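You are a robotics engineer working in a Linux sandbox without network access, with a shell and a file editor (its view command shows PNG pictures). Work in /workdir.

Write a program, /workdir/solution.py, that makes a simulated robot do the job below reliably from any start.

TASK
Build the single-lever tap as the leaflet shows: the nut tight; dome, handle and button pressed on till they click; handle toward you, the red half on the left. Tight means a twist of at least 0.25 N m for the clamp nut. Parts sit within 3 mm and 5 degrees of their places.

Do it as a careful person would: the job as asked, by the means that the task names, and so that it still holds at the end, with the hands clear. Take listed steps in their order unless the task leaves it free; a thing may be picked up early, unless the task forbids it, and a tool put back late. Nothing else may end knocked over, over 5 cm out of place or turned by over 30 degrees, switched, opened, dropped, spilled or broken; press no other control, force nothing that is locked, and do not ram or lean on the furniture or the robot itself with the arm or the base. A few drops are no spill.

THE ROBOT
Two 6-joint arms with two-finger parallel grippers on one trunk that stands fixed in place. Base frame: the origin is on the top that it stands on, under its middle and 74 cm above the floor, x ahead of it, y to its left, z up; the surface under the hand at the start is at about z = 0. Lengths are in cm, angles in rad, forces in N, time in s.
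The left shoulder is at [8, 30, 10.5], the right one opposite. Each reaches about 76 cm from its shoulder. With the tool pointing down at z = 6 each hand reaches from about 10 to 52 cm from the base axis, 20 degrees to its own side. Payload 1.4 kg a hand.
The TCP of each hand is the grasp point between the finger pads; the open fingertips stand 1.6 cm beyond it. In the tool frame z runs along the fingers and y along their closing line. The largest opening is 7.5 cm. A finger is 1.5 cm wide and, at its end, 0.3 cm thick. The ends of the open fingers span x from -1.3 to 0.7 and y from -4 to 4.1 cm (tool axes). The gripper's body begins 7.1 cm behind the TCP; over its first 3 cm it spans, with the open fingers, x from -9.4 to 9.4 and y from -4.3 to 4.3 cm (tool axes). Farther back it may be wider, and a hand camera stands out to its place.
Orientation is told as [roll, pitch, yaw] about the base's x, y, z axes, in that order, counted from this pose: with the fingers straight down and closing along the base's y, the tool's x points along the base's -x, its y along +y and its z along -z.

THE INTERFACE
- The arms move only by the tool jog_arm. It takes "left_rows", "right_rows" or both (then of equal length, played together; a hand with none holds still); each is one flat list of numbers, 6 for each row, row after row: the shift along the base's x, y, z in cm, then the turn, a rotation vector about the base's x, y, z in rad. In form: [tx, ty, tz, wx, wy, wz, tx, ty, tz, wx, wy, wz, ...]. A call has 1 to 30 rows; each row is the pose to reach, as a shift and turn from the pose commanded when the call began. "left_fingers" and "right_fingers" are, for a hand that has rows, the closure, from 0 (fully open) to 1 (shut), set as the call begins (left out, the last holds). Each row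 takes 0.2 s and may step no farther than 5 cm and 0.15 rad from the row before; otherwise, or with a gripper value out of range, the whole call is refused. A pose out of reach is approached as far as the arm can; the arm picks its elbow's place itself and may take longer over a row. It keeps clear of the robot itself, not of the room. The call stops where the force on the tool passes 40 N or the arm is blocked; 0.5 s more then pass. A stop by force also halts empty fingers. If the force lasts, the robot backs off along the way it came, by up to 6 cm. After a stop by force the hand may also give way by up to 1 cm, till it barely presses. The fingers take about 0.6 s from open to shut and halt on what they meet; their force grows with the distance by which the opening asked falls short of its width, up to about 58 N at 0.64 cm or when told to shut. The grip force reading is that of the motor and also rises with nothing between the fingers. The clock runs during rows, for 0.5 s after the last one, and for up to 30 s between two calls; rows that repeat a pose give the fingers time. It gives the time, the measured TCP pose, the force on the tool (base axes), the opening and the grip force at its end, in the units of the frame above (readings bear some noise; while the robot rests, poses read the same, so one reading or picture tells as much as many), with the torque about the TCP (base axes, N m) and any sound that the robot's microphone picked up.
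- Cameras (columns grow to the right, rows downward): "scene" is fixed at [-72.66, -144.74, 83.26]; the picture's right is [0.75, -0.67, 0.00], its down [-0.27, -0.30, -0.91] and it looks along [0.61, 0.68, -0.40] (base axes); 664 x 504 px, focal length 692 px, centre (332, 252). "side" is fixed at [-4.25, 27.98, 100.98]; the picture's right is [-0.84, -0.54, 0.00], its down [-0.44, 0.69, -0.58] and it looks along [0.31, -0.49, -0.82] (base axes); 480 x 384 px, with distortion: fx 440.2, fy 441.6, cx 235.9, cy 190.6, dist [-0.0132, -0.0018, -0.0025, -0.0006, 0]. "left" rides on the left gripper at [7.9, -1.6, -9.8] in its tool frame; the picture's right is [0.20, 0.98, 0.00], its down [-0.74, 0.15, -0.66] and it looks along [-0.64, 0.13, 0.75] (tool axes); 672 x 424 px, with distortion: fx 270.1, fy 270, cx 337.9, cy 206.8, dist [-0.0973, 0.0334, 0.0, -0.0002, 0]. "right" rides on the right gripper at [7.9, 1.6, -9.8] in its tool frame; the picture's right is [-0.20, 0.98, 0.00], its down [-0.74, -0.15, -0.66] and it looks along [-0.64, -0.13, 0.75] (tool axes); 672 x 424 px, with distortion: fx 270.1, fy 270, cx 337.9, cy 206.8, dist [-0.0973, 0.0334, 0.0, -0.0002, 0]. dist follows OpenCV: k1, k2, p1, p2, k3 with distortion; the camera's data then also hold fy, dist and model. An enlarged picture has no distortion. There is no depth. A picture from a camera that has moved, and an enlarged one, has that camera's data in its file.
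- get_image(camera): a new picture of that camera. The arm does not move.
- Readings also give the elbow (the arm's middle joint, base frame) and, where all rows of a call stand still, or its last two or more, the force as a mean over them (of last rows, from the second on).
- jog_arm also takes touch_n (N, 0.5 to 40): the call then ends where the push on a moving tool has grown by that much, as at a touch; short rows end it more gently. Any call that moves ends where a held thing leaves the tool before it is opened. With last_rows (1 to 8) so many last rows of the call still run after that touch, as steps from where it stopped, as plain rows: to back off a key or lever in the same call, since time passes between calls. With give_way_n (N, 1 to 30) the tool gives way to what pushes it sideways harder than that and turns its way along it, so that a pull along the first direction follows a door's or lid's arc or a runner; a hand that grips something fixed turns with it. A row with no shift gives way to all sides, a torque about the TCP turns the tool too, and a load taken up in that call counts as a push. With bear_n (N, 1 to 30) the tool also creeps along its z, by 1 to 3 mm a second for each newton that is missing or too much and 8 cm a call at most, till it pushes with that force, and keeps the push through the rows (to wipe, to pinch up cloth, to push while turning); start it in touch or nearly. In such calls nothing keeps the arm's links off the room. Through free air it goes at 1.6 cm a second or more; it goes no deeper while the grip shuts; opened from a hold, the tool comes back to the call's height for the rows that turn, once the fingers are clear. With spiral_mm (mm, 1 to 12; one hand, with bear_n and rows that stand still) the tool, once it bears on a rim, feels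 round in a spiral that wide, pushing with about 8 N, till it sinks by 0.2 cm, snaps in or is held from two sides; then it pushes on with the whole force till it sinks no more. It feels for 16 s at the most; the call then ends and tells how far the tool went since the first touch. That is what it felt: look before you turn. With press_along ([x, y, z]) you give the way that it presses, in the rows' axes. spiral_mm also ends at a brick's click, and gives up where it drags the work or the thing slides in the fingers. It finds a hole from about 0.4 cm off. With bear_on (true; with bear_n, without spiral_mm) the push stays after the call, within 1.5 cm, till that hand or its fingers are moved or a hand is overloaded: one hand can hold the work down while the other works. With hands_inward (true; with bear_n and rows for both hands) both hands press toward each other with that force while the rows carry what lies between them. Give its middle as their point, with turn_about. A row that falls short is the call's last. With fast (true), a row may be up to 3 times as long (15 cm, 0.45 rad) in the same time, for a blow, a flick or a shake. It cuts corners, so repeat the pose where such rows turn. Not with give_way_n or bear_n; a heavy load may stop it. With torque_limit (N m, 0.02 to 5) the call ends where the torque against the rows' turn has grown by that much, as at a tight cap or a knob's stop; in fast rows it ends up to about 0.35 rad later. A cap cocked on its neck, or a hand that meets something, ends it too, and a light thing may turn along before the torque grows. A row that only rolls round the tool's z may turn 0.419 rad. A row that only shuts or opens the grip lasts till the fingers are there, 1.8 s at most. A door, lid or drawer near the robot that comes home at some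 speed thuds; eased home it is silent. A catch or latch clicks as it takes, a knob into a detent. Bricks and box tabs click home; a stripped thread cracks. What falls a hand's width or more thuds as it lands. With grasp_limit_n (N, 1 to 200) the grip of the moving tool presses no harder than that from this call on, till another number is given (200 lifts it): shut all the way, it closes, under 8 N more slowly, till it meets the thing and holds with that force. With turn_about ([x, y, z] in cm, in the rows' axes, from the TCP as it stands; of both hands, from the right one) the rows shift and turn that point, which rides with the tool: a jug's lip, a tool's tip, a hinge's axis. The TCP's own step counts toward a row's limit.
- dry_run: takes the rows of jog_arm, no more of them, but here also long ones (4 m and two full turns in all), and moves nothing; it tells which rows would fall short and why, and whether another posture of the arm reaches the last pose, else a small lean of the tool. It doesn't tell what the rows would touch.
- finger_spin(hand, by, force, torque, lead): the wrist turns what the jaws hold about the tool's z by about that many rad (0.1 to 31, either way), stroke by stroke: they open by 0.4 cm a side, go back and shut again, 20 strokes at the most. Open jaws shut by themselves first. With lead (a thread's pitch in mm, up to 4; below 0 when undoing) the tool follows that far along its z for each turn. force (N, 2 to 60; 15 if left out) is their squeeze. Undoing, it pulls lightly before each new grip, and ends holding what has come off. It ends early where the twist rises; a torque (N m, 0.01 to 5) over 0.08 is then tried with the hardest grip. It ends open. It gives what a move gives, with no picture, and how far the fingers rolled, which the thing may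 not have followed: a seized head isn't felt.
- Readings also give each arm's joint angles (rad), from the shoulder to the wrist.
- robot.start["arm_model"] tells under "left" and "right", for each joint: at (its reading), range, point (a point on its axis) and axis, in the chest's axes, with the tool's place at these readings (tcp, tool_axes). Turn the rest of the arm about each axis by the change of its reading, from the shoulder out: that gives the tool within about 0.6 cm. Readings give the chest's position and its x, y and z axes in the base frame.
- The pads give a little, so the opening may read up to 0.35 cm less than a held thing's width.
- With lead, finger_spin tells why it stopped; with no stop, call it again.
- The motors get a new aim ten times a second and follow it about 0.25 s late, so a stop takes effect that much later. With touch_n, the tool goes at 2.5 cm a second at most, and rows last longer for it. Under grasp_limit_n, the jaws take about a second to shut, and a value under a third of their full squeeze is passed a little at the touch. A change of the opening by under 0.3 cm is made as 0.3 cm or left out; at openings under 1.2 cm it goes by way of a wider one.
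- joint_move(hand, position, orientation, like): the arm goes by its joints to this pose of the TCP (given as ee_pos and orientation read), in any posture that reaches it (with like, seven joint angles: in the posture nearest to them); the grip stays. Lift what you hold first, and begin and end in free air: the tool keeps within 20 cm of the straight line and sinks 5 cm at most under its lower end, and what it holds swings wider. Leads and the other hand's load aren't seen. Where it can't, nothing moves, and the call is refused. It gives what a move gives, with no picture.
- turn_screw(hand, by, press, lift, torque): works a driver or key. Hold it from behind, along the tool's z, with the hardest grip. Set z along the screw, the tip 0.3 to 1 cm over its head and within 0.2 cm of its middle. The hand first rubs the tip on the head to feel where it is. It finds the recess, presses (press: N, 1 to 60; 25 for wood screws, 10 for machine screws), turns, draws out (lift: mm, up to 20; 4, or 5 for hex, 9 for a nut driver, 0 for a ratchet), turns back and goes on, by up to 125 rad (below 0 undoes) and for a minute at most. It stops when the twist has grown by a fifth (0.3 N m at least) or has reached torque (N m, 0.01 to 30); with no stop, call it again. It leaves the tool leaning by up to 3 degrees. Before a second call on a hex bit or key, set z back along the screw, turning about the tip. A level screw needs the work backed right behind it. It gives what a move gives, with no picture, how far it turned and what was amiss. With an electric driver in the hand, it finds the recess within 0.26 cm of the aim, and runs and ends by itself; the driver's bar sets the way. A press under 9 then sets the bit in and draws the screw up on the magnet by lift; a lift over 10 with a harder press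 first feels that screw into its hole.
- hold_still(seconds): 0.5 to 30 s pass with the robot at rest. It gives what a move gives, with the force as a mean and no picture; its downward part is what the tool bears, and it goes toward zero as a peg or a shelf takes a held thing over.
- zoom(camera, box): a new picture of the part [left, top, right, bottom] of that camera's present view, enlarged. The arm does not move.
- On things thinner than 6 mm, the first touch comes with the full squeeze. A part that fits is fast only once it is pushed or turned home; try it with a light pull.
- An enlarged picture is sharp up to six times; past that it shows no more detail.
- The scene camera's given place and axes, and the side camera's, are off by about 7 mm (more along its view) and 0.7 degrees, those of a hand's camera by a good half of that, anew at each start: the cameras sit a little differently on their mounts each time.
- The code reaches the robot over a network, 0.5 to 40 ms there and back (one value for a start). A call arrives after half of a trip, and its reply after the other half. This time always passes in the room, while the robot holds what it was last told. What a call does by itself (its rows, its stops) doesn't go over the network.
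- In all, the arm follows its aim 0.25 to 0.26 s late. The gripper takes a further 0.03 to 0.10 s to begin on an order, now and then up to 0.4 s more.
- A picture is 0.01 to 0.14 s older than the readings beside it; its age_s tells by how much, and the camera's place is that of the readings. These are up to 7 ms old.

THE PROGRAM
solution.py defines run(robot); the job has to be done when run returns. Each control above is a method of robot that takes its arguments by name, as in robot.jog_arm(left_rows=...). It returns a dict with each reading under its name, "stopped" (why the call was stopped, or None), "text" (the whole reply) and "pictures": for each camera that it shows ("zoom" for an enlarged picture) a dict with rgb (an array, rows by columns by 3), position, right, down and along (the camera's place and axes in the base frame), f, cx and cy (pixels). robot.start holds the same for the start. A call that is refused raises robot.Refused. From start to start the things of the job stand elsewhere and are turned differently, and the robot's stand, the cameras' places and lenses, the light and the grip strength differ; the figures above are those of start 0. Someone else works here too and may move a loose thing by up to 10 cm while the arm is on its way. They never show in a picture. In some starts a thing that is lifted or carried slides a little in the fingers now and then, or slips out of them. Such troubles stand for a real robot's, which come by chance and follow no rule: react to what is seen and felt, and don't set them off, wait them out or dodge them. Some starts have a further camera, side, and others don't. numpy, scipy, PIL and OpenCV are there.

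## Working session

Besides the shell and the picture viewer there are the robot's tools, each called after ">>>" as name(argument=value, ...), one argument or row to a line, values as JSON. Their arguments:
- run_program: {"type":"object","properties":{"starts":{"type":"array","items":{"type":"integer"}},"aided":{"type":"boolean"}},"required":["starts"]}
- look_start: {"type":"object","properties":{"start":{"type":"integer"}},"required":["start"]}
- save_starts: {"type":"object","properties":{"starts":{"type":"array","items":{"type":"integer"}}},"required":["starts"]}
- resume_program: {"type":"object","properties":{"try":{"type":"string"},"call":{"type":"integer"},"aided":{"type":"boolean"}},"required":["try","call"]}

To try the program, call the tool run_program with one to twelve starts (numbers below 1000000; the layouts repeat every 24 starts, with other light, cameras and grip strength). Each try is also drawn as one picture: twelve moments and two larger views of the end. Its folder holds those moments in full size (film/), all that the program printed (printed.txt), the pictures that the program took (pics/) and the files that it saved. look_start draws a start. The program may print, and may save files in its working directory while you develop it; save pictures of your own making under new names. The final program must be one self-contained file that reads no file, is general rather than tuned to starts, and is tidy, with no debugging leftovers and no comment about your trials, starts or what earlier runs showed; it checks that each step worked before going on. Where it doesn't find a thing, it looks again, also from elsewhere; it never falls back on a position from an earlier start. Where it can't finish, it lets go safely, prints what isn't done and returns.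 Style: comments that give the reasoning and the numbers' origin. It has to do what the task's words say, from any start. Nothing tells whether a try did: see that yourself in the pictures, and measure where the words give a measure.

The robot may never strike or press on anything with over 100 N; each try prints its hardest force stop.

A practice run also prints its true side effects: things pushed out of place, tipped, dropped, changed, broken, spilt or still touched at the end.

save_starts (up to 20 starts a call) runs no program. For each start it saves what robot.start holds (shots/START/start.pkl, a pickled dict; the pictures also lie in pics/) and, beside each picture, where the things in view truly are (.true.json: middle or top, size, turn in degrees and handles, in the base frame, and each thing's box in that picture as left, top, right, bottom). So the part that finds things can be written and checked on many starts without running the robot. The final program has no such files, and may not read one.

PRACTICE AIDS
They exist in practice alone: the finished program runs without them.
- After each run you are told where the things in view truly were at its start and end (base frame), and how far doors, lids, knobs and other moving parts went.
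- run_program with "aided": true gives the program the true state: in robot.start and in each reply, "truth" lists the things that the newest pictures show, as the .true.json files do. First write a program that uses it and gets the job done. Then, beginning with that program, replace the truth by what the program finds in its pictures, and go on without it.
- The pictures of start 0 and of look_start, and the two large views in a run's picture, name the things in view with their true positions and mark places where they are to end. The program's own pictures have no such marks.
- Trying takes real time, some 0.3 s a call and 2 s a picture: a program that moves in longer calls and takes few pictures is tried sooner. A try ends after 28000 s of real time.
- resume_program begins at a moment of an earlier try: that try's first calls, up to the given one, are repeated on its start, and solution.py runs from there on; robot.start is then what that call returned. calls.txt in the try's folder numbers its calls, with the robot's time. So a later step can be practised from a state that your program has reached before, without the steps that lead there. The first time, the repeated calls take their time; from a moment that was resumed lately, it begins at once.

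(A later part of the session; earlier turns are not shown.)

```bash
cd /workdir; cat src/d_vision.py src/e_space.py
```

```text
# --------------------------------------------------------------------- vision
class View:
    """A picture without distortion, and the pose of its camera."""

    def __init__(self, picture, T=None):
        rgb, self.f = picture["rgb"], float(picture["f"])
        self.centre = np.array([picture["cx"], picture["cy"]], float) - 0.5
        if picture.get("dist") is not None:
            K = np.array([[self.f, 0, self.centre[0]], [0, picture.get("fy", self.f), self.centre[1]], [0, 0, 1]])
            square = K.copy()
            square[1, 1] = self.f
            rgb = cv2.undistort(rgb, K, np.array(picture["dist"], float), None, square)
        self.rgb = rgb
        self.size = np.array(rgb.shape[1::-1])
        self.smooth = cv2.GaussianBlur(rgb.astype(np.float32), (0, 0), 0.7)
        axes = np.array([picture["right"], picture["down"], picture["along"]], float).T
        self.T = pose(Rotation.from_matrix(axes).as_matrix(), picture["position"]) if T is None else T
        # An edge within this many pixels counts as found: 1.3, or 0.25 mm at the hand's distance.
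        self.tolerance = max(1.3, self.f * 0.025 / 13)
        self.blockers = []  # (shape, pose in the camera's axes) of what stands in the way
        self._responses = None

    @property
    def eye(self):
        return self.T[:3, 3]

    def pixels(self, C):
        return self.centre + self.f * C[..., :2] / np.maximum(C[..., 2:], 0.3)

    def project(self, P):
        return self.pixels(apply(inv(self.T), P))

    def rays(self, uv):
        x = (np.asarray(uv, float) - self.centre) / self.f
        return unit(np.concatenate([x, np.ones_like(x[..., :1])], -1)) @ self.T[:3, :3].T

    def on_level(self, uv, z):
        d = self.rays(uv)
        return self.eye + d * ((z - self.eye[2]) / np.minimum(d[..., 2:], -1e-3))

    def inside(self, uv, margin=2):
        return ((uv >= margin) & (uv <= self.size - 1 - margin)).all(-1)

    def sample(self, uv):
        uv = np.asarray(uv, np.float32)
        flat = cv2.remap(self.smooth, uv.reshape(len(uv), -1, 2), None, cv2.INTER_LINEAR,
                         borderMode=cv2.BORDER_REPLICATE)
        return flat.reshape(uv.shape[:-1] + (3,))

    def hidden(self, C, bodies):
        """Which points lie behind a face of one of the (shape, pose) bodies, all in the camera's axes."""
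        out = np.zeros(len(C), bool)
        if not len(C):
            return out
        x = (C[:, :2] / C[:, 2:]).astype(np.float32)
        for shape, A in bodies:
            front = shape.facing(inv(A)[:3, 3])
            corners = apply(A, shape.vertices)[shape.quads[front]]
            normals = shape.normals[front] @ A[:3, :3].T
            q = (corners[..., :2] / np.maximum(corners[..., 2:], 0.05)).astype(np.float32)
            lo, hi = q.min(1), q.max(1)
            near = (lo < x.max(0)).all(1) & (hi > x.min(0)).all(1) & (corners[..., 2].min(1) > 0.05)
            q, lo, hi, corners, normals = q[near], lo[near], hi[near], corners[near], normals[near]
            i, f = np.nonzero((x[:, None, 0] >= lo[:, 0]) & (x[:, None, 0] <= hi[:, 0])
                              & (x[:, None, 1] >= lo[:, 1]) & (x[:, None, 1] <= hi[:, 1]))
            side, to = (np.roll(q, -1, 1) - q)[f], x[i, None] - q[f]
            within = (side[..., 0] * to[..., 1] - side[..., 1] * to[..., 0] <= 1e-9).all(1)
            i, f = i[within], f[within]
            share = (normals[f] * corners[f].mean(1)).sum(1) / np.minimum((normals[f] * C[i]).sum(1), -1e-9)
            out[i[(1 - share) * C[i, 2] > 0.08]] = True
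        return out

    def edge_points(self, shape, T, spacing, others=(), clip=True):
        """Points on the shape's edges that should show, about `spacing` pixels apart."""
        A = inv(self.T) @ T
        front = shape.facing(inv(A)[:3, 3])[shape.edge_faces]
        contour = front[:, 0] != front[:, 1]
        edge = np.nonzero(contour | (front[:, 0] & (shape.creased | shape.painted)))[0]
        ends = apply(A, shape.vertices[shape.edges[edge]])
        ahead = ends[..., 2].min(1) > 1.0
        edge, ends = edge[ahead], ends[ahead]
        uv = self.pixels(ends)
        length = np.minimum(np.linalg.norm(uv[:, 1] - uv[:, 0], axis=1), 3000)
        total = np.concatenate([[0], np.cumsum(length)])
        at = np.arange(spacing / 2, total[-1], spacing)
        k = np.searchsorted(total, at) - 1
        t = ((at - total[k]) / length[k])[:, None]
        C = ends[k, 0] * (1 - t) + ends[k, 1] * t
        keep = ~self.hidden(C, [(shape, A)] + [(other, inv(self.T) @ B) for other, B in others])
        whole = max(keep.sum(), 1)
        if clip:
            keep &= self.inside(self.pixels(C), 3)
            keep[keep] = ~self.hidden(C[keep], self.blockers)
        k, C = k[keep], C[keep]
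        e = edge[k]
        d = unit(uv[k, 1] - uv[k, 0])
        # Normals point away from the face that shows, which is outward at an outline.
        normal = np.stack([-d[:, 1], d[:, 0]], 1) * np.where(front[e, 0], 1, -1)[:, None]
        return dict(P=apply(inv(A), C), uv=self.pixels(C), normal=normal,
                    strong=contour[e] | shape.painted[e], share=len(C) / whole)

    def edge_strength(self, uv, normal, reach):
        """Colour step across each edge point, at offsets of -reach to reach pixels."""
        offsets = np.arange(-2 * reach - 2, 2 * reach + 3) / 2
        along = np.stack([-normal[:, 1], normal[:, 0]], 1)
        line = uv[:, None] + offsets[None, :, None] * normal[:, None]
        colour = sum(self.sample(line + k * along[:, None]) for k in (-1.5, 0, 1.5)) / 3
        step = np.linalg.norm(colour[:, 3:] - colour[:, :-3], axis=2) / 1.5
        return (offsets[3:] + offsets[:-3]) / 2, step


def nearest_edges(view, uv, normal, reach):
    """For each point the offset of the likeliest edge within reach, and how clear it is (0..1)."""
    offsets, step = view.edge_strength(uv, normal, reach)
    peak = (step[:, 1:-1] >= step[:, :-2]) & (step[:, 1:-1] > step[:, 2:])
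    # Steps under about 2 grey levels a pixel are grain; over about 12 they are all alike.
    clear = np.clip((step[:, 1:-1] - 1.5) / (step[:, 1:-1] + 6.0), 0, 1) * peak
    k = (clear * np.exp(-0.5 * (offsets[1:-1] / (0.7 * reach)) ** 2)).argmax(1)
    i = np.arange(len(uv))
    a, b, c = step[i, k], step[i, k + 1], step[i, k + 2]
    return offsets[k + 1] + 0.25 * (a - c) / np.minimum(a - 2 * b + c, -1e-6) * peak[i, k], clear[i, k]


def pixel_jacobian(view, W, normal, pivot):
    """How far world points move along their normals in the picture, for a shift and a turn."""
    C = apply(inv(view.T), W)
    g = np.c_[normal, -(normal * C[:, :2]).sum(1) / C[:, 2]] * (view.f / C[:, 2:]) @ view.T[:3, :3].T
    return np.c_[g, np.cross(W - pivot, g)]


class Fit:
    """A fitted pose, the share of its edges that the picture bears out, and its covariance.

    The surprise is the squared distance from the prior pose, in standard deviations; the share
    tells how much of the shape is in the picture and not hidden.
    """

    def __init__(self, T, score=0.0, count=0, covariance=None):
        self.T, self.score, self.count, self.covariance = T, score, count, covariance
        self.prior, self.surprise, self.share = T, 0.0, 0.0


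def spread(shift, tilt, turn=None, axis=UP):
    """Covariance of a pose: shift in cm, tilt of `axis` and turn about it in rad."""
    C, along = np.zeros((6, 6)), np.outer(axis, axis)
    C[:3, :3] = np.diag(np.broadcast_to(shift, 3) ** 2.0)
    C[3:, 3:] = (np.eye(3) - along) * tilt ** 2 + along * (turn or tilt) ** 2
    return C


def refine(views, shape, T, covariance, reaches=(8, 5, 3, 2), others=(), prior=None):
    """Pulls a shape's edges onto those of the pictures, as far as `covariance` about `prior` allows."""
    prior = T if prior is None else prior
    stiffness = np.linalg.inv(covariance)
    fit = Fit(T)
    for reach in reaches:
        matches = []
        for view in views:
            size = view.f * shape.radius / max(norm(apply(T, shape.middle) - view.eye), shape.radius)
            e = view.edge_points(shape, T, float(np.clip(size / 30, 2, 5)), others)
            if len(e["P"]) >= 8:
                offset, clear = nearest_edges(view, e["uv"], e["normal"], reach)
                matches.append((view, e, e["uv"] + offset[:, None] * e["normal"], clear))
        if not matches:
            return Fit(T)
        for _ in range(4):
            H, g = stiffness.copy(), -stiffness @ gap(T, prior)
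            good = total = 0
            for view, e, found, clear in matches:
                W = apply(T, e["P"])
                miss = ((found - view.project(W)) * e["normal"]).sum(1)
                weight = np.where(e["strong"], 1.0, 0.4)
                good += (weight * np.minimum(clear / 0.4, 1) * (np.abs(miss) < view.tolerance)).sum()
                total += weight.sum()
                # Neighbouring points err together, so each counts as good to 2 pixels only.
                w = weight * clear / (1 + (miss / (0.3 * reach)) ** 2) / 2.0 ** 2
                J = pixel_jacobian(view, W, e["normal"], T[:3, 3])
                H += J.T @ (J * w[:, None])
                g += J.T @ (w * miss)
            T = nudged(T, np.linalg.solve(H, g))
        fit = Fit(T, good / total, sum(len(m[3]) for m in matches), np.linalg.inv(H))
    fit.prior, fit.surprise = prior, float(gap(T, prior) @ stiffness @ gap(T, prior))
    fit.share = matches[0][1]["share"]
    return fit


def edge_responses(view):
    """For 8 directions, how clearly an edge runs across that direction near each pixel."""
    if view._responses is None:
        gx, gy = (cv2.Sobel(view.smooth, cv2.CV_32F, *d, scale=1 / 8) for d in ((1, 0), (0, 1)))
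        xx, xy, yy = (cv2.GaussianBlur((a * b).sum(2), (0, 0), 0.8) for a, b in ((gx, gx), (gx, gy), (gy, gy)))
        size = np.sqrt(xx + yy)
        ridge = size / (cv2.dilate(size, np.ones((3, 3))) + 1e-3)
        clear = np.clip((size - 1.5) / (size + 6.0), 0, 1) * ridge ** 2
        view._responses = []
        for a in np.arange(8) * math.pi / 8:
            agree = ((xx - yy) * math.cos(2 * a) + 2 * xy * math.sin(2 * a)) / (xx + yy + 1e-3)
            response = cv2.dilate(clear * np.maximum(agree, 0) ** 2, np.ones((3, 3)))
            view._responses.append(cv2.GaussianBlur(response, (0, 0), 0.8))
    return view._responses


def slide(view, shape, T, reach, others=(), points=120):
    """Slides the shape's outline over the picture, `reach` pixels each way; gives the score map."""
    size = view.f * shape.radius / max(norm(apply(T, shape.middle) - view.eye), shape.radius)
    e = view.edge_points(shape, T, max(size * 14 / points, 1.5), others, clip=False)
    responses, n = edge_responses(view), 2 * reach + 1
    score = np.zeros((n, n), np.float32)
    bins = np.round(np.arctan2(e["normal"][:, 1], e["normal"][:, 0]) / (math.pi / 8)).astype(int) % 8
    weights = np.where(e["strong"], 1.0, 0.4)
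    for (u, v), k, w in zip((np.round(e["uv"]).astype(int) - reach).tolist(), bins.tolist(), weights.tolist()):
        patch = responses[k][max(v, 0):max(v + n, 0), max(u, 0):max(u + n, 0)]
        top, left = max(-v, 0), max(-u, 0)
        score[top:top + patch.shape[0], left:left + patch.shape[1]] += w * patch
    return score / max(weights.sum(), 1)


def best_slide(view, shape, T, reach, others=(), level=False):
    """The pose, slid across the line of sight (or over its level), that matches best."""
    score = slide(view, shape, T, reach, others)
    v, u = np.unravel_index(score.argmax(), score.shape)
    middle = apply(T, shape.middle)
    uv = view.project(middle) + (u - reach, v - reach)
    to = view.on_level(uv, middle[2]) if level else view.eye + view.rays(uv) * norm(middle - view.eye)
    return Fit(shifted(T, to - middle), float(score[v, u]))


def search(view, shape, poses, covariance, others=(), keep=2):
    """The best fit near any of the guessed poses; each is tried as it is and slid to its best match."""
    distance = norm(apply(poses[0], shape.middle) - view.eye)
    doubt = math.sqrt(covariance[:3, :3].diagonal().max()) * view.f / distance
    slid = [(best_slide(view, shape, T, int(np.clip(2.5 * doubt, 6, 110)), others), T) for T in poses]
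    slid.sort(key=lambda pair: -pair[0].score)
    starts = [(fit.T, prior) for fit, prior in slid[:keep]] + [(slid[0][1],) * 2] * (doubt < 40)
    fits = [refine([view], shape, T, covariance, (10, 7, 5, 3, 2), others, prior) for T, prior in starts]
    # Of two fits that are nearly as good, the one nearer to the guess wins.
    return max(fits, key=lambda fit: fit.score - 0.003 * fit.surprise)
# ----------------------------------------------------------------- free space
# A solid is (pose, half sizes, whether it is round about its z, radius of a skin round it).
def cuboid(lo, hi, T=np.eye(4)):
    return T @ pose(p=np.add(lo, hi) / 2), np.subtract(hi, lo) / 2, False, 0.0


def drum(r, z0, z1):
    return pose(p=(0, 0, (z0 + z1) / 2)), np.array([r, 1e3, (z1 - z0) / 2]), True, 0.0


def capsule(a, b, r):
    z = unit(np.subtract(b, a))
    x = unit(np.cross(z, [0.3, 0.5, 0.8]))
    T = pose(np.stack([x, np.cross(z, x), z], 1), np.add(a, b) / 2)
    return T, np.array([0, 0, norm(np.subtract(b, a)) / 2]), False, r


TUBE = [(x, 0, z) for x, z in (SPOUT_PATH[k] for k in (1, 2, 3, 6, 9))]
LEANING = pose(rot([0, -0.47, 0]))
SOLIDS = {
    "base ring": [drum(2.9, 0, 1.1)],
    "glide ring": [drum(2.76, 0, 0.4)],
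    "spout": [drum(2.75, 0, 4.76)] + [capsule(a, b, 1.05) for a, b in zip(TUBE, TUBE[1:])],
    "cartridge": [drum(1.75, 0, 3.4), drum(1.2, 0, 4.6), drum(0.64, 0, 6.0),
                  cuboid((1.6, -0.25, 0.2), (2.01, 0.25, 3.27))],
    "nut": [drum(2.37, 0, 2.6)],
    "dome": [drum(2.75, 0, 3.63)],
    "handle": [drum(2.25, 0, 1.98), drum(0.4, 0, 2.56), cuboid((1.5, -0.8, -0.3), (8.62, 0.8, 0.3), LEVER)],
    "button": [drum(1, 0, 1)],
    "tap": [cuboid((-5.5, -7, 0), (5.5, 7, BOARD_TOP)), cuboid((-1.3, -9.4, 0), (1.3, 9.4, 0.6)),
            drum(2.1, 0, BODY_TOP)],
    "peg board": [cuboid((-4, -4.5, 0), (18, 4.5, 1.2)), drum(1.9, 0, 5.8)],
    "ribbed board": [cuboid((-8.5, -3.5, 0), (8.5, 3.5, 0.8))]
    + [cuboid((x - 0.4, -3.3, 0), (x + 0.4, 3.3, 1.6)) for x in (-5.7, -3.3, 3.3, 5.7)],
    # The sheet with 1 cm to spare, and the stand behind it.
    "leaflet": [cuboid((-3, -22, 0), (1, 22, 30.7), LEANING), cuboid((-20, -22, 0), (-6, 22, 13))],
}


def solids_at(kind, T):
    return [(T @ A, *rest) for A, *rest in SOLIDS[kind]]


class Space:
    """Distances from balls (x, y, z, radius) to a set of solids."""

    def __init__(self, solids):
        poses, half, self.round, skin = (np.array(column) for column in zip(*solids))
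        self.axes, self.places = poses[:, :3, :3].astype(np.float32), poses[:, :3, 3].astype(np.float32)
        self.half, self.skin = half.astype(np.float32), skin.astype(np.float32)

    def distance(self, P):
        flat, best = P.reshape(-1, 3).astype(np.float32), np.inf
        for axes, place, half, is_round, skin in zip(self.axes, self.places, self.half, self.round, self.skin):
            x, y, z = np.abs(axes.T @ (flat - place).T)
            x, y, z = (np.sqrt(x * x + y * y) if is_round else x) - half[0], y - half[1], z - half[2]
            outside = np.sqrt(np.maximum(x, 0) ** 2 + np.maximum(y, 0) ** 2 + np.maximum(z, 0) ** 2)
            best = np.minimum(best, outside + np.minimum(np.maximum(np.maximum(x, y), z), 0) - skin)
        return best.reshape(P.shape[:-1])

    def clearance(self, balls):
        return (self.distance(balls[..., :3]) - balls[..., 3]).min(-1)


def finger_balls(opening):
    """Balls that fill the fingers; they grow toward the palm, where the hand's place is less sure."""
    table, balls = np.array(FINGER[::-1]), []
    for z in (1.45, 0.9, 0.2, -0.7, -1.8, -3.2, -4.8):
        x0, x1, inner, outer = (np.interp(z, table[:, 0], table[:, k]) for k in (1, 2, 3, 4))
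        r, spare = (outer - inner) / 2, 0.08 * (1.45 - z)
        for x in np.linspace(x0 + r, x1 - r, int((x1 - x0) / (0.45 + 1.5 * r)) + 2):
            balls += [(x, side * (opening / 2 + inner + r + spare), z, r + spare) for side in (1, -1)]
    return np.array(balls)


# Palm, gripper motor, camera bracket and camera, from the robot's description and its pictures.
PALM_BALLS = np.array([(x, y, -8.7, 1.9) for x in (-7.8, -5.2, -2.7, -0.2) for y in (-4.2, -1.4, 1.4, 4.2)]
                      + [(-4.4, 0, -12.5, 3.6), (4.3, 0, -11.8, 1.6), (8.6, -1.3, -10.6, 2.3), (8.6, 1.3, -10.6, 2.3)])


def hand_balls(opening):
    return np.concatenate([finger_balls(opening), PALM_BALLS])


def part_balls(kind, T):
    points = apply(T, shape_of(kind, 12).vertices)
    if kind in ("spout", "handle"):
        points = np.concatenate([points[::3], apply(T, shape_of(kind, 12).surface_points(1.6)[0])])
    _, first = np.unique(np.round(points / 1.2), axis=0, return_index=True)
    return np.c_[points[first], np.full(len(first), 0.1)]


def carried(T, balls):
    """Balls given in tool axes, for tool poses (..., 4, 4)."""
    P = balls[:, :3] @ np.swapaxes(T[..., :3, :3], -1, -2) + T[..., None, :3, 3]
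    return np.concatenate([P, np.broadcast_to(balls[:, 3:], P.shape[:-1] + (1,))], -1)


def link_balls(points):
    """Balls along an arm's links, from the points of Kinematics.chain."""
    rows = [(0, 1, 0.35, 4.5), (0, 1, 0.7, 4.5), (1, 2, 0, 5.2), (1, 2, 0.25, 4.8), (1, 2, 0.5, 4.3),
            (1, 2, 0.75, 4.3), (2, 3, 0, 4.8), (3, 4, 0, 4.2), (3, 4, 0.7, 3.8)]
    a, b, t, r = (np.array(column) for column in zip(*rows))
    P = points[..., a, :] * (1 - t[:, None]) + points[..., b, :] * t[:, None]
    return np.concatenate([P, np.broadcast_to(r[:, None], P.shape[:-1] + (1,))], -1)


def arm_rods(kin, q):
    """Rods (from, to, radius) round an arm's links, its wrist motors and its hand camera."""
    T, (shoulder, elbow, wrist, centre, motor) = kin.chain(q)
    return [(np.append(kin.base, 0), shoulder, 4.5), (shoulder, elbow, 4.0), (elbow, wrist, 4.5),
            (wrist, centre, 3.5), (centre, motor, 3.3), (apply(T, (-2, 0, -13)), apply(T, (8.8, 0, -10.6)), 1.0),
            (apply(T, (8.8, -1.7, -10.8)), apply(T, (8.8, 1.7, -10.8)), 1.8)]


def own_clearance(kin, points, balls):
    """How far balls (..., n, 4) stay from the arm's own foot and upper arm."""
    foot = np.broadcast_to(np.append(kin.base, 0), points[..., 0, :].shape)
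    best = np.inf
    for a, b, r in ((foot, points[..., 0, :], 5.0), (points[..., 0, :], points[..., 1, :], 3.5)):
        d, to = (b - a)[..., None, :], balls[..., :3] - a[..., None, :]
        t = np.clip((to * d).sum(-1, keepdims=True) / (d * d).sum(-1, keepdims=True), 0, 1)
        best = np.minimum(best, (np.linalg.norm(to - t * d, axis=-1) - r - balls[..., 3]).min(-1))
    return best
```

```bash
cd /workdir; cat src/f_arm.py src/g_cell.py
```

```text
# -------------------------------------------------------------------- the arms
class Setback(Exception):
    """A step went wrong in a way that a fresh look and another try may mend."""


# The motors act as springs (N m a radian): their readings against the force, on pressing the table.
STIFFNESS = np.array([80.0, 80.0, 80.0, 10.0, 10.0, 10.0])
# A tremor of about twice each joint's friction (rad) lets the joints come to rest on their aim.
TREMOR = np.array([0.011, 0.012, 0.012, 0.02, 0.014, 0.016])
FULL_OPENING = 7.5


class Calibration:
    """A Kalman filter for how far each hand truly lies from its readings, and for the tap's place.

    For each arm: 6 joint offsets, 4 sags under its own weight, a lasting error of the camera's
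    mount (6) and an error that holds only near the present posture (6).
    """
    SIZE = 22
    LOCAL = np.array([0.07] * 3 + [0.004] * 3)

    def __init__(self):
        self.x = np.r_[np.tile(np.r_[np.zeros(6), 1e-3, 1.5e-3, 8e-3, 7e-3, np.zeros(12)], 2), 0, 0, 0]
        deviation = np.r_[0.012, [0.02] * 5, 1e-3, 1.5e-3, 7e-3, 5e-3, [0.07] * 3, [0.006] * 3, self.LOCAL]
        self.P = np.diag(np.r_[deviation, deviation, 1, 1, 1] ** 2)

    def tap_pose(self, x=None):
        px, py, yaw = (self.x if x is None else x)[-3:]
        return flat_pose(px, py, 0, yaw)

    def set_tap(self, arm, T):
        """Enters the tap where an arm sees it, so that its place shares that arm's errors."""
        share = -self.sensitivity(arm, T, False)[[0, 1, 5], :-3]
        self.x[-3:] = T[0, 3], T[1, 3], yaw_of(T)
        self.P[-3:, :-3] = share @ self.P[:-3, :-3]
        self.P[:-3, -3:] = self.P[-3:, :-3].T
        self.P[-3:, -3:] = self.P[-3:, :-3] @ share.T + np.diag([0.3, 0.3, 0.02]) ** 2

    def fade(self, arm, moved):
        """The local error is forgotten as the joints move on; any move may take up some play."""
        keep, part = 0.85 * math.exp(-moved / 0.4), slice(arm.offset + 16, arm.offset + 22)
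        self.x[part] *= keep
        self.P[part] *= keep
        self.P[:, part] *= keep
        self.P[part, part] += np.diag(self.LOCAL ** 2) * (1 - keep ** 2)

    def sensitivity(self, arm, T, on_tap):
        """How the pose that a thing at T seems to have changes with each number of the filter."""
        q, J = arm.read_angles(), np.zeros((6, len(self.x)))
        now, in_tap = arm.true_pose(q), inv(self.tap_pose()) @ T
        for k in [*range(arm.offset, arm.offset + self.SIZE), *((-3, -2, -1) if on_tap else ())]:
            x = self.x.copy()
            x[k] += 1e-6
            J[:, k] = gap(now @ inv(arm.true_pose(q, x)) @ (self.tap_pose(x) @ in_tap if on_tap else T), T) / 1e-6
        return J

    def update(self, J, S, seen, covariance):
        """Takes in a fit that began with covariance S, moved by `seen` and ended with `covariance`."""
        gain = self.P @ J.T @ np.linalg.inv(S)
        self.x += gain @ seen
        self.P -= gain @ (S - covariance) @ gain.T
        self.P = (self.P + self.P.T) / 2


class Arm:
    """One arm. Its methods take and give true poses; the calibration turns them into commands."""

    def __init__(self, cell, name):
        self.cell, self.name, start = cell, name, cell.robot.start
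        self.side = 1 if name == "left" else -1
        self.offset = Calibration.SIZE * (name == "right")
        self.kin = Kinematics(start["arm_model"][name], np.array(start["chest position"]))
        self.lens = start["pictures"][name]
        self.aim = self.read_pose()
        self.held, self.in_hand = None, None
        # The camera's place in tool axes as described; fit_mount corrects it.
        s = self.side
        axes = np.array([[0.203 * s, 0.979, 0], [-0.738, 0.153 * s, -0.657], [-0.643, 0.133 * s, 0.754]])
        self.mount = pose(Rotation.from_matrix(axes.T).as_matrix(), (7.9, -1.63 * s, -9.77))

    # ---- readings
    def reading(self, key):
        return self.cell.readings[f"{self.name}_{key}"]

    def read_pose(self):
        return pose(Rotation.from_euler("xyz", self.reading("orientation")).as_matrix() @ TOOL_DOWN,
                    self.reading("ee_pos"))

    def read_angles(self):
        return self.kin.inverse(self.read_pose())[0]

    @property
    def opening(self):
        return self.reading("opening")

    def errors(self, q, x=None):
        """The joints' offsets at this posture, and the error left in tool axes."""
        x = (self.cell.calibration.x if x is None else x)[self.offset:self.offset + Calibration.SIZE]
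        return x[:6] + np.r_[0, x[6:10], 0] * self.kin.weight_torques(q), nudged(np.eye(4), x[10:16] + x[16:22])

    def true_pose(self, q=None, x=None):
        q = self.read_angles() if q is None else q
        offsets, rest = self.errors(q, x)
        return self.kin.forward(q + offsets) @ rest

    def angles(self, T, force=0.0):
        """The joint command that brings the tool truly to T, and presses straight down there."""
        offsets, rest = self.errors(self.kin.inverse(T)[0])
        q = self.kin.inverse(T @ inv(rest))[0] - offsets
        if force:
            # The push acts along the axis of the held part, or else through the tool point.
            lever = np.zeros(3) if self.held is None else T[:3, :3] @ self.in_hand[:3, 3] / 100
            J = self.kin.jacobian(q)
            q = q + (J[:3].T @ (-force * UP) / 100 + J[3:].T @ np.cross(lever, -force * UP)) / STIFFNESS
        return q

    def wrench(self):
        """The force (N) and torque (N m) that the tool exerts, by how far the joints are wound up."""
        q = self.read_angles()
        J = self.kin.jacobian(q) / np.array([[100, 100, 100, 1, 1, 1]]).T
        return np.linalg.solve(J.T, STIFFNESS * (self.kin.inverse(self.aim)[0] - q))

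    # ---- moves
    def run(self, commands, **options):
        """Plays joint commands as rows; gives the reason of a stop, or None."""
        limits = self.kin.limits
        poses, before = [self.aim], self.read_angles()
        for T in self.kin.forward(np.clip(commands, limits[:, 0] + 0.005, limits[:, 1] - 0.005)):
            last, d = poses[-1], gap(T, poses[-1])
            count = math.ceil(max(norm(d[:3]) / 4.8, norm(d[3:]) / 0.14, 1e-9))
            poses += [nudged(last, d * k / count) for k in range(1, count + 1)]
        poses, stopped = poses[1:], None
        if "fingers" in options:
            options[f"{self.name}_fingers"] = options.pop("fingers")
        while poses and not stopped:
            now, poses = poses[:30], poses[30:]
            rows = np.concatenate([gap(T, self.aim) for T in now]).tolist()
            stopped = self.cell.call("jog_arm", **{f"{self.name}_rows": rows}, **options)["stopped"]
            self.aim = self.read_pose() if stopped else now[-1]
        self.cell.calibration.fade(self, norm(self.read_angles() - before))
        return stopped

    def tremor(self, q, strengths):
        """Joint offsets that swap their sign each row, combined so that the tool point hardly moves."""
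        signs = np.array(list(itertools.product((1, -1), repeat=6))) * TREMOR
        quiet = signs[np.linalg.norm(signs @ self.kin.jacobian(q)[:3].T, axis=1).argmin()]
        return np.outer(np.array(strengths) * (-1) ** np.arange(len(strengths)), quiet)

    def line_commands(self, T, speed):
        start = self.true_pose(self.kin.inverse(self.aim)[0])
        d = gap(T, start)
        # 0.2 s a row; a turn counts as the way of a point 15 cm off.
        count = math.ceil(max(norm(d[:3]), 15 * norm(d[3:])) / (0.2 * speed) + 0.5)
        return [self.angles(nudged(start, d * t)) for t in eased(count)]

    def line(self, T, speed=6.0, **options):
        return self.run(self.line_commands(T, speed), **options)

    def settle(self, T, tolerance=0.06, speed=6.0):
        """Goes straight to T through free air and comes to rest there in spite of friction."""
        for attempt in range(3):
            q = self.angles(T)
            fading = q + self.tremor(q, np.linspace(1, 0, 10))
            stopped = self.run([*self.line_commands(T, speed)[:-1], *fading])
            if stopped:
                raise Setback(stopped)
            d = gap(self.true_pose(), T)
            if norm(d[:3]) < tolerance and norm(d[3:]) < tolerance / 10:
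                return
            if attempt and norm(d[:3]) > 1.0:
                raise Setback("the hand doesn't get to its place")
            # What is left after a tremor is load, not friction: take it into the aim.
            self.aim = self.read_pose()

    def set_opening(self, opening, **options):
        q = self.kin.inverse(self.aim)[0]
        self.run([q] * 3, fingers=float(np.clip(1 - opening / 7.55, 0, 1)), **options)

    # ---- pictures
    def look(self, at=None, radius=None):
        """A picture of the hand's camera: all of it, or enlarged round a ball at `at`."""
        T = self.true_pose()
        if at is None:
            picture = self.cell.call("get_image", camera=self.name)["pictures"][self.name]
        else:
            box = zoom_box(self.lens, apply(inv(T @ self.mount), at), radius)
            picture = self.cell.call("zoom", camera=self.name, box=box)["pictures"]["zoom"]
        view = View(picture, T @ self.mount)
        other = self.cell.other(self)
        rods = MAST + arm_rods(other.kin, other.read_angles())
        robot = Shape(*(rod(a, b, r + 1) for a, b, r in rods),
                      *(moved(piece, other.true_pose()) for piece in hand_pieces(other.opening, 1)))
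        view.blockers = [(Shape(*hand_pieces(self.opening, 0.12)), inv(self.mount)), (robot, inv(view.T))]
        return view

    def fit_mount(self, picture):
        """Finds where the camera sits on this start from the fingers that it sees; gives the score."""
        view = View(picture, self.mount)
        fingers = Shape(*(finger(self.opening, side, count=6) for side in (1, -1)))
        fingers.creased[:] = False
        best = Fit(np.eye(4))
        for depth in (0, -0.4, 0.4, -0.8, 0.8):
            T = best_slide(view, fingers, pose(p=depth * self.mount[:3, 2]), 20).T
            fit = refine([view], fingers, T, spread(0.35, 0.004), (6, 4, 3, 2, 2), prior=np.eye(4))
            best = max(best, fit, key=lambda f: f.score)
        if best.score > 0.6:
            self.mount = inv(best.T) @ self.mount
        return best.score


def eased(count):
    """Shares of a way for `count` rows, with a gentle start and end."""
    pace = np.minimum(np.minimum(np.arange(1, count + 1), np.arange(count, 0, -1)) / 2.5, 1)
    return np.cumsum(pace) / pace.sum()


def zoom_box(lens, C, radius):
    """The part of a camera's picture that holds a ball at C (camera axes); six times is its limit."""
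    height, width = lens["rgb"].shape[:2]
    x = C[:2] / max(C[2], 1.0)
    k1, k2 = (0, 0) if lens.get("dist") is None else lens["dist"][:2]
    r2 = min(x @ x, 1.5)
    uv = np.array([lens["cx"], lens["cy"]]) + lens["f"] * x * (1 + k1 * r2 + k2 * r2 * r2)
    half = np.clip(lens["f"] * radius / max(C[2], 1.0), height / 12, height / 2 - 1) * np.array([width / height, 1])
    uv = np.clip(uv, half, (width, height) - half)
    return np.r_[uv - half, uv + half].tolist()
# ------------------------------------------------------------- the workplace
CLAMPED = spread(0.005, 0.0005)


class Thing:
    """Something on the table. T is its pose when last seen, `quality` how well that is borne out, and
    `blur` by how many cm it may be off. `refuted` lists where a close look didn't find it."""
    # Right fits in enlarged pictures score about 0.7 to 0.95, wrong ones up to 0.6.
    SURE = 0.68

    def __init__(self, kind):
        self.kind, self.T, self.quality, self.blur, self.refuted = kind, None, 0.0, math.inf, []

    @property
    def sure(self):
        return self.quality >= self.SURE


class Cell:
    """The robot and what it knows of its surroundings."""

    def __init__(self, robot):
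        self.robot, self.readings = robot, robot.start
        self.calibration = Calibration()
        self.arms = [Arm(self, name) for name in ("left", "right")]
        self.things = [Thing(kind) for kind in [*SOLIDS, "glide ring"] if kind != "tap"]
        self.tap_found = self.begun = False
        self.walls, self.clicks = [], 0
        self.stack = {}  # the parts that are on the tap, with their poses in its axes

    def call(self, name, **arguments):
        try:
            reply = getattr(self.robot, name)(**arguments)
        except self.robot.Refused as refusal:
            raise Setback(f"{name} was refused: {refusal}") from None
        if "left_ee_pos" in reply:
            self.readings = reply
        heard = [line for line in reply["text"].splitlines() if line.startswith("heard")]
        self.clicks += any("snap" in line or "click" in line for line in heard)
        return reply

    @property
    def tap(self):
        return self.calibration.tap_pose()

    def other(self, arm):
        return self.arms[arm is self.arms[0]]

    def loose(self, but=None):
        taken = [but, *(arm.held for arm in self.arms), *self.stack]
        return [thing for thing in self.things if thing.T is not None and thing not in taken]

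    def standing(self, but=None):
        """(kind, pose) of all that stands on the table."""
        fitted = [(thing.kind, self.tap @ T) for thing, T in self.stack.items() if thing is not but]
        return [("tap", self.tap)] * self.tap_found + fitted + [(thing.kind, thing.T) for thing in self.loose(but)]

    def space(self, arm=None, but=None, other_at=None):
        """What an arm must keep clear of, the other arm included: where it is, or at the angles `other_at`."""
        solids = [s for kind, T in self.standing(but) for s in solids_at(kind, T)] + self.walls
        rods = list(MAST)
        if arm:
            other = self.other(arm)
            q = other.read_angles() if other_at is None else other_at
            rods += arm_rods(other.kin, q)
            solids.append(cuboid((-10.5, -7.5, -10), (2.5, 7.5, 2.6), other.true_pose(q)))
        return Space(solids + [capsule(a, b, r + 1.5) for a, b, r in rods])

    def tap_shapes(self, but=None):
        """The tap as far as it is built: one shape for all that is round its axis or fixed, and the
        (shape, pose) of tube, stem and lever, which may swivel and so tell nothing of its place."""
        parts = [(pieces_of(thing.kind, 48), T) for thing, T in self.stack.items() if thing is not but]
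        return (Shape(*pieces_of("tap", 48), *(moved(pieces[0], T) for pieces, T in parts)),
                [(Shape(*pieces[1:]), self.tap @ T) for pieces, T in parts if pieces[1:]])

    # ---- measuring with a hand's camera
    def doubt(self, arm, T, freedom, on_tap=False):
        """Covariance of where a thing at T may seem to be: the arm's errors and its own freedom."""
        J = self.calibration.sensitivity(arm, T, on_tap)
        return J @ self.calibration.P @ J.T + freedom

    def learn(self, arm, view, fit, freedom, on_tap=False):
        """Corrects the calibration by the fit of a standing thing; gives its pose in the new frame."""
        in_camera, tap = inv(view.T) @ fit.T, self.tap
        J = self.calibration.sensitivity(arm, fit.prior, on_tap)
        self.calibration.update(J, J @ self.calibration.P @ J.T + freedom, gap(fit.T, fit.prior), fit.covariance)
        # Loose things were placed by pictures that held the tap too, so they keep their places beside it.
        for thing in self.loose():
            thing.T = self.tap @ inv(tap) @ thing.T
        view.T = arm.true_pose() @ arm.mount
        return view.T @ in_camera

    def measure_tap(self, arm, view, but=None):
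        shape, others = self.tap_shapes(but)
        others += [(shape_of(arm.held.kind), arm.true_pose() @ arm.in_hand)] if arm.held else []
        others += [(shape_of(but.kind), self.tap @ self.stack[but])] if but else []
        fit = search(view, shape, [self.tap], self.doubt(arm, self.tap, CLAMPED, True), others)
        if fit.score < 0.5 or fit.count < 40 or fit.surprise > 40:
            return None
        self.learn(arm, view, fit, CLAMPED, True)
        return fit

    def measure_held(self, arm, view, doubt=1.0):
        """Fits the held part. Between the pads it can shift, and turn about their closing line."""
        tool, kind = arm.true_pose(), arm.held.kind
        T = tool @ arm.in_hand
        in_tool = np.diag((doubt * np.array([0.3, 0.06, 0.3, 0.02, 0.07, 0.03])) ** 2)
        to_world = np.kron(np.eye(2), tool[:3, :3])
        to_world[:3, 3:] = np.cross(tool[:3, :3].T, T[:3, 3] - apply(tool, (0, 0, 1))).T
        covariance = to_world @ in_tool @ to_world.T + spread(0.02, 0.003, 0.03, T[:3, 2])
        fit = search(view, shape_of(kind), [T], covariance)
        if fit.score < 0.5 or fit.count < 40:
            return None
        arm.in_hand = inv(tool) @ fit.T
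        return fit


# ------------------------------------------------------------ ways for an arm
def room(arm, q, balls, space):
    """The least gap between the arm at joint angles (..., 6) and anything else."""
    T, points = arm.kin.chain(q)
    hand = carried(T, balls)
    every = np.concatenate([hand, link_balls(points)], -2)
    # The table's height is known better than the place of any thing, hence the 0.25 cm.
    table = (every[..., 2] - every[..., 3]).min(-1) + 0.25
    return np.minimum(np.minimum(space.clearance(every), table), own_clearance(arm.kin, points, hand))


def arm_balls(arm):
    balls = hand_balls(arm.opening)
    return balls if arm.held is None else np.concatenate([balls, part_balls(arm.held.kind, arm.in_hand)])


def tucked(arm, heading):
    """Joint angles with the hand drawn in high over the arm's foot."""
    q = arm.kin.inverse(tool_pose((arm.kin.base[0] + 17, arm.kin.base[1], 22), 0, 0.3))[0]
    return np.r_[heading, q[1:]]


def path_through(arm, corners, pace):
    """Joint angles along a broken line, `pace` cm apart as measured at the tool and the wrist."""
    fine = np.concatenate([np.linspace(a, b, 12, endpoint=False) for a, b in zip(corners, corners[1:])]
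                          + [[corners[-1]]])
    T, points = arm.kin.chain(fine)
    steps = np.maximum.reduce([np.linalg.norm(np.diff(T[:, :3, 3], axis=0), axis=1),
                               np.linalg.norm(np.diff(points[:, 3], axis=0), axis=1),
                               25 * np.abs(np.diff(fine, axis=0)).max(1)])
    way = np.r_[0, np.cumsum(steps + 1e-9)]
    at = way[-1] * eased(math.ceil(way[-1] / pace) + 3)
    return np.stack([np.interp(at, way, fine[:, j]) for j in range(6)], 1), way[-1]


def find_way(arm, goal):
    """Corners of a way in joint space to the angles `goal`: straight, or over raised and drawn-in postures."""
    start, space, balls = arm.read_angles(), arm.cell.space(arm), arm_balls(arm)
    ends = room(arm, np.array([start, goal]), balls, space)

    def via(q, rise, draw):
        q = q - rise * np.eye(6)[1]
        return np.clip(q + draw * (np.r_[tucked(arm, q[0])[:5], q[5]] - q), *arm.kin.limits.T)

    def cost(corners):
        path, length = path_through(arm, corners, 2.0)
        gaps = room(arm, path, balls, space)
        if gaps.min() < min(0.6, ends.min() - 0.05):
            return math.inf
        # The soft arm trails and cuts corners by up to 2 cm, so narrower places count against a way.
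        return length + 6 * (np.maximum(3.0 - gaps, 0) ** 2).sum()

    ways = [[start, goal]] + [[start, via(start, rise, draw), via(goal, rise, draw), goal]
                              for rise in (0.1, 0.22, 0.4, 0.65) for draw in (0, 0.5, 1)]
    ways += [[start, via(start, rise, 0), via(start, rise, 1), via(goal, rise, 1), via(goal, rise, 0), goal]
             for rise in (0.15, 0.4)]
    costs = [cost(way) for way in ways]
    chance = np.random.default_rng(0)
    while min(costs) == math.inf and len(ways) < 400:
        middle = [via(q + chance.normal(0, 0.25, 6), *chance.uniform(0, (0.7, 1))) for q in (start, goal)]
        ways.append([start, *middle, goal])
        costs.append(cost(ways[-1]))
    if min(costs) == math.inf:
        raise Setback("no free way for the arm")
    return ways[int(np.argmin(costs))]


def travel(arm, goal, **options):
    """Moves through free air to a true tool pose, or to joint angles."""
    goal = arm.angles(goal) if np.ndim(goal) == 2 else goal
    corners = [arm.kin.inverse(arm.aim)[0], *find_way(arm, goal)[1:]]
    # 3.2 cm a row is 16 cm a second.
    stopped = arm.run(path_through(arm, corners, 3.2)[0], **options)
    if stopped:
        raise Setback(stopped)


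def parked(arm):
    """Joint angles with an arm drawn in and turned away from the middle, as far as there is room."""
    candidates = np.array([tucked(arm, arm.side * a) for a in (1.1, 0.8, 0.5, 0.2, 1.4, 0, -0.3, -0.6)])
    return candidates[np.minimum(room(arm, candidates, hand_balls(FULL_OPENING), arm.cell.space()), 4).argmax()]


def park(arm):
    goal = parked(arm)
    if np.abs(goal - arm.read_angles()).max() > 0.1:
        travel(arm, goal)
```

```bash
cd /workdir; cat src/h_plan.py tools/plans.py; cat /tmp/t9.py; cat tools/taps.json | head -c 600
```

```text
# ------------------------------------------------------------ choosing grasps
class Part:
    """How a kind of part is held and how it goes on.

    width: across the grip. lows: heights over its underside for the fingertips' lowest corner.
    top: upper end of the gripped wall. entry: height of its underside over the table where the
    close fit begins. keyed: whether its turn matters. click: the push (N) at which it snaps home.
    """

    def __init__(self, width, lows, top, entry, keyed=False, click=0):
        self.width, self.lows, self.top, self.entry, self.keyed, self.click = width, lows, top, entry, keyed, click


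PARTS = {
    "base ring": Part(5.8, (0.15,), 1.04, BODY_TOP),
    "glide ring": Part(5.5, (-0.3, 0.02), 0.36, BODY_TOP),
    "spout": Part(5.5, (2.0,), 4.7, BODY_TOP, keyed=True),
    "cartridge": Part(3.48, (2.62,), 3.4, BODY_TOP, keyed=True),
    "nut": Part(4.74, (0.7,), 2.55, 11.4),
    "dome": Part(5.5, (1.0,), 2.9, 11.9, click=25),
    "handle": Part(4.5, (0.35,), 1.7, 14.0, keyed=True, click=20),
    "button": Part(2.0, (0.15,), 0.9, 15.2, keyed=True, click=8),
}


class Step:
    """A part's kind, the height of its underside when it is home, and the height to which it is led."""

    def __init__(self, kind, seat, halt):
        self.kind, self.seat, self.halt, self.part = kind, seat, halt, PARTS[kind]
        self.thing, self.secured = None, False


# The leaflet's order. The rings slide the last bit by themselves, where the palm would meet the
# body's top or the fingertips the part below. The nut stops at its thread, the last three at their catches.
STEPS = [("base ring", 1.8, 3.0), ("glide ring", 2.9, 3.25), ("spout", 3.35, 3.3), ("glide ring", 8.14, 8.5),
         ("cartridge", 8.0, 8.0), ("nut", 9.2, 9.65), ("dome", 8.62, 8.8), ("handle", 12.7, 12.85),
         ("button", 14.7, 14.8)]
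# With this lean the wrist's centre is right over the fingertips: a push then hardly bends the wrist.
BEST_LEAN = 0.24
LEANS = (-0.3, -0.15, 0.0, 0.12, BEST_LEAN, 0.36, 0.48, 0.6, 0.72, 0.82)
HOVER = 5.0
# What it costs to put a part down and take it anew, on the scale of pose_cost.
REGRASP = 1.5


def pad_grasp(point, R, depth):
    """The tool pose that puts the pads, `depth` behind the fingertips, on a point."""
    return pose(R, np.array(point) - R @ [0.05, 0, TIP - depth])


class Grasps:
    """The ways to hold a kind of part: tool poses in its axes, widths and costs.

    Those of one `style` differ only by a turn about the part's axis. Those of style -1 serve only
    to move the part about: to turn it upright, or to swivel the spout.
    """

    def __init__(self, kind):
        part, rows, around = PARTS[kind], [], np.arange(24) * math.pi / 12
        for style, (low, lean) in enumerate(itertools.product(part.lows, LEANS)):
            depth = min(0.7, (part.top - low) / 2)
            # A fingertip is 1.06 cm wide, so its lower corner hangs by half of that times the lean.
            height = low + depth * math.cos(lean) + 0.53 * abs(math.sin(lean))
            if height < part.top + 0.25:
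                cost = (2.5 + 0.4 * part.click) * (lean - BEST_LEAN) ** 2 + 1.5 * (low != part.lows[0])
                rows += [(pad_grasp((0, 0, height), tool_pose(UP, a, lean)[:3, :3], depth), part.width, style, cost)
                         for a in around]
        if len(SOLIDS[kind]) > 1:
            free = Space(SOLIDS[kind][1:]).clearance(carried(np.array([r[0] for r in rows]), hand_balls(part.width)))
            rows = [row for row, clear in zip(rows, free) if clear > 0.3]
        if kind == "spout":
            # Across the tube, which rises by 0.46 rad: near the centre of weight, or out where the lever leaves room.
            for x, about, heading, lean in itertools.product(
                    (5.6, 13.0), (0, -0.6, 0.6, -0.8, 0.8, -1.0, 1.0), (0, math.pi), (-0.3, 0, 0.3, 0.6)):
                R = rot([0, -0.46, 0]) @ rot([about, 0, 0]) @ tool_pose(UP, heading, lean)[:3, :3]
                rows.append((pad_grasp((x, 0, 2.36 + 0.497 * (x - 4)), R, 0.6), 2.1, -1, 0.3 + 3 * (x > 10)))
        self.G, self.width, self.style, self.cost = (np.array(column) for column in zip(*rows))


grasps_of = functools.lru_cache(None)(Grasps)


def wide_opening(width):
    return min(width + 1.8, FULL_OPENING)


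def raised(T, heights):
    """Poses (..., 4, 4) at each of the heights over them, as a new first axis."""
    out = np.repeat(T[None], len(heights), 0)
    out[..., 2, 3] += np.reshape(heights, (-1,) + (1,) * (T.ndim - 2))
    return out


def pose_cost(arm, T, heights, balls, space, least=0.18):
    """How hard it is for the tool to stand at the poses (..., 4, 4) and over them; inf if it can't."""
    q, margin = arm.kin.inverse(raised(T, heights))
    # Offsets and the wind-up for a push need about 0.06 rad of each joint's range.
    cost = np.where(margin > 0.06, 0.1 / np.maximum(margin, 0.06) + 0.12 * q[..., 5] ** 2, np.inf).max(0)
    ok = np.isfinite(cost)
    if ok.any():
        gaps = room(arm, q[:, ok], balls, space).min(0)
        cost[ok] += np.where(gaps > least, 0.25 / np.maximum(gaps, least), np.inf)
    return cost


def taking_costs(arm, kind, T, space, heights=(0, 1.5, HOVER), thin=1):
    """For part poses (..., 4, 4) and each grasp the cost of going there with open fingers."""
    grasps = grasps_of(kind)
    cost = np.empty(T.shape[:-2] + grasps.cost.shape)
    for width in set(grasps.width):
        these = grasps.width == width
        cost[..., these] = pose_cost(arm, T[..., None, :, :] @ grasps.G[these], heights,
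                                     hand_balls(wide_opening(width))[::thin], space)
    return cost


def stack_top(cell, but=None):
    return max([BODY_TOP] + [T[2, 3] + shape_of(thing.kind).vertices[:, 2].max()
                             for thing, T in cell.stack.items() if thing.kind != "spout" and thing is not but])


class Plan:
    """One transfer: the arm, the number of its grasp, and where the part goes.

    A final plan ends on the tap, and its target is in the tap's axes.
    """

    def __init__(self, arm, kind, number, target, final):
        self.arm, self.target, self.final = arm, target, final
        self.grasp, self.width = grasps_of(kind).G[number], grasps_of(kind).width[number]


def planning_space(cell, arm, but=None):
    return cell.space(arm, but, parked(cell.other(arm)))


def fitting_costs(cell, arm, thing, step):
    """For each grasp the cost of fitting the part with it, and the part's pose on the tap then."""
    grasps, home = grasps_of(thing.kind), pose(p=(0, 0, step.seat))
    G, style = grasps.G, grasps.style
    heights = (max(3.4 - step.seat, 0), stack_top(cell, thing) + 1.5 - step.seat)
    balls, space = hand_balls(step.part.width + 0.8), planning_space(cell, arm, thing)
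    # The nut needs room to be turned; 0.8 rad each way gives strokes of a quarter turn at least.
    turns = (0, -0.8, 0.8) if thing.kind == "nut" else (0,)
    cost = np.max([pose_cost(arm, cell.tap @ flat_pose(0, 0, step.seat, turn) @ G, heights, balls, space)
                   for turn in turns], 0)
    cost = np.where(style >= 0, cost + grasps.cost, np.inf)
    best = np.arange(len(G))
    if not step.part.keyed:
        best = np.array([np.flatnonzero(style == s)[cost[style == s].argmin()] for s in style])
    return cost[best], home @ G[best] @ np.linalg.inv(G)


def placements(cell, thing):
    """Poses in which a part could be put down: at free spots between the things, which are surely on the table."""
    bases = np.array([arm.kin.base for arm in cell.arms])
    hull = cv2.convexHull(np.float32([*bases, *(T[:2, 3] for _, T in cell.standing())]))
    spots = np.array([(x, y, 0.5) for x in range(0, 70, 2) for y in range(-70, 71, 2)
                      if cv2.pointPolygonTest(hull, (x, y), True) > -2])
    space, shape = cell.space(but=thing), shape_of(thing.kind, 24)
    reach = np.linalg.norm(spots[:, None, :2] - bases, axis=2)
    # Wide gaps are best, and about 36 cm from an arm's foot, or from both.
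    worth = np.minimum(space.distance(spots) - shape.radius, 6) - 0.2 * np.abs(reach - 36).min(1)
    worth -= 0.08 * np.maximum(reach.max(1) - 45, 0)
    turns = np.arange(12) * math.pi / 6 if PARTS[thing.kind].keyed else [0]
    poses = []
    for _ in range(8):
        spot = spots[worth.argmax()]
        worth[np.linalg.norm(spots - spot, axis=1) < 7] = -np.inf
        for turn, rest in itertools.product(turns, SET_DOWN[thing.kind]):
            T = flat_pose(*spot[:2], 0, turn) @ shifted(rest, -apply(rest, shape.middle) * (1, 1, 0))
            if space.clearance(part_balls(thing.kind, T)) > 1.5:
                poses.append(T)
    return np.array(poses).reshape(-1, 4, 4)


def onward_costs(cell, thing, direct):
    """For each arm and grasp the least cost of getting the part home over the table, and where it is put first."""
    poses, grasps = placements(cell, thing), grasps_of(thing.kind)
    if not len(poses):
        return np.full_like(direct, np.inf), poses
    # At a free spot every third ball of the hand tells enough.
    there = np.array([taking_costs(arm, thing.kind, poses, planning_space(cell, arm, thing), (0, HOVER), 3)
                      for arm in cell.arms])
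    holding = direct
    for _ in range(3):
        lying = (there + holding[:, None]).min((0, 2))
        via = there + lying[:, None] + REGRASP + grasps.cost / 3
        holding = np.minimum(direct, via.min(1))
    return via.min(1), poses[via.argmin(1)]


def choose_plan(cell, thing, step):
    taking = np.array([taking_costs(arm, thing.kind, thing.T, planning_space(cell, arm)) for arm in cell.arms])
    direct, targets = (np.array(column) for column in zip(*(fitting_costs(cell, arm, thing, step) for arm in cell.arms)))
    cost, final = taking + direct, True
    if cost.min() > taking.min() + direct.min() + REGRASP + 0.6:
        onward, places = onward_costs(cell, thing, direct)
        if (taking + onward).min() < cost.min():
            cost, targets, final = taking + onward, places, False
    if cost.min() == math.inf:
        raise Setback(f"no way to take the {thing.kind}")
    a, number = np.unravel_index(cost.argmin(), cost.shape)
    plan = Plan(cell.arms[a], thing.kind, number, targets[a, number], final)
    plan.cost = cost.min()
    return plan
import sys,re; sys.path.insert(0,'/workdir/tools')
from sv import *
TAPS=json.load(open('/workdir/tools/taps.json'))
def make(s):
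    cell=Cell(FakeRobot(load_start(s))); cell.things=[]
    for t in saved_truth(s):
        th=Thing(KINDS[t['name']]); th.T=true_pose_of(t); th.quality=1; cell.things.append(th)
        if th.kind=='spout' and t['tilt']>60:
            R=flat_pose(0,0,0,math.radians(t['yaw']))@RESTS['spout'][2]; th.T=shifted(R,(np.array(t['centre'])-apply(R,(7.6,0,4.5)))*(1,1,0))
    cell.calibration.x[-3:]=TAPS[str(s)]; cell.tap_found=True; face_leaflet(cell)
    return cell
if __name__=='__main__':
  for s in map(int,sys.argv[1:]):
    cell=make(s); out=[]; t0=time.time()
    for row in STEPS:
        step=Step(*row); L=[t for t in cell.loose() if t.kind==step.kind]
        th=min(L,key=lambda t:norm(t.T[:2,3]-cell.tap[:2,3])); txt=step.kind[:4]+':'
        for k in range(4):
            try: p=choose_plan(cell,th,step)
            except Setback as e: txt+='NONE'; break
            txt+='%s%.1f(%.2f)'%(p.arm.name[0],p.cost,math.asin(-p.grasp[2,0]))
            if p.final: break
            th.T=p.target; txt+='>[%d,%d]'%tuple(p.target[:2,3])
        cell.stack[th]=pose(p=(0,0,step.seat)); out.append(txt)
    print(s,'%.0fs'%(time.time()-t0),' '.join(out),flush=True)
import sys; sys.path.insert(0,'/workdir/tools')
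from plans import *
def why(s,kind,idx=0):
    cell=make(s); th=[t for t in cell.loose() if t.kind==kind][idx]; g=grasps_of(kind); print('==',s,kind,th.T[:3,3],'tap',cell.tap[:2,3])
    for arm in cell.arms:
        T=th.T@g.G; q,m=arm.kin.inverse(raised(T,(0,1.5,5))); ok=m.min(0)>.06
        print(arm.name,'r',round(norm(th.T[:2,3]-arm.kin.base)),'ik ok',ok.sum(),'best margin',m.min(0).max().round(2))
        if not ok.any(): continue
        names=[(k,Space(solids_at(k,A))) for k,A in cell.standing()]+[('wall',Space(cell.walls)),('mast',Space([capsule(a,b,r+1.5) for a,b,r in MAST]))]
        rows=[]
        for i in np.flatnonzero(ok):
            Tq,pts=arm.kin.chain(q[:,i]); hb=carried(Tq,hand_balls(wide_opening(g.width[i]))); lb=link_balls(pts)
            c={k:round(float(sp.clearance(hb).min()),2) for k,sp in names}|{k+'/L':round(float(sp.clearance(lb).min()),2) for k,sp in names}
            c['table']=round(float((hb[...,2]-hb[...,3]).min()+.25),2); c['own']=round(float(own_clearance(arm.kin,pts,hb).min()),2)
            w=sorted(c.items(),key=lambda kv:kv[1])[:2]; rows.append((w[0][1],i,g.style[i],round(math.asin(-g.G[i][2,0]),2),w,q[0,i].round(2).tolist()))
        for r in sorted(rows,reverse=True)[:3]: print('   ',r)
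if __name__=='__main__':
    for s,k in ((11,'cartridge'),(13,'cartridge'),(19,'handle'),(21,'handle'),(0,'spout'),(14,'spout')): why(s,k)
    why(18,'glide ring',0); why(18,'glide ring',1)
{"0": [36.8, -25.6, 3.14], "1": [36.71, 14.46, -3.13], "2": [35.46, 19.68, 2.31], "3": [36.55, 19.69, 2.33], "4": [36.71, 20.08, 2.36], "5": [36.35, -5.26, 3.11], "6": [36.82, 25.2, 3.18], "7": [36.86, -20.1, -2.29], "8": [35.3, 20.8, 2.4], "9": [36.5, 19.45, 2.37], "10": [36.69, -4.56, 3.11], "11": [36.92, -14.47, 3.12], "12": [35.19, 19.53, 2.36], "13": [35.83, -5.51, 3.14], "14": [32.52, -11.1, 3.11], "15": [35.3, -15.26, 3.13], "16": [37.63, -5.39, 3.18], "17": [37.44, 19.6, 2.37], "18": [43.72, -7.37, 1.57], "19": [37.36, 14.38, 3.13], "20": [35.2, 20.13, 2.38], "21": [38.13, 14.44, 3.14]
```

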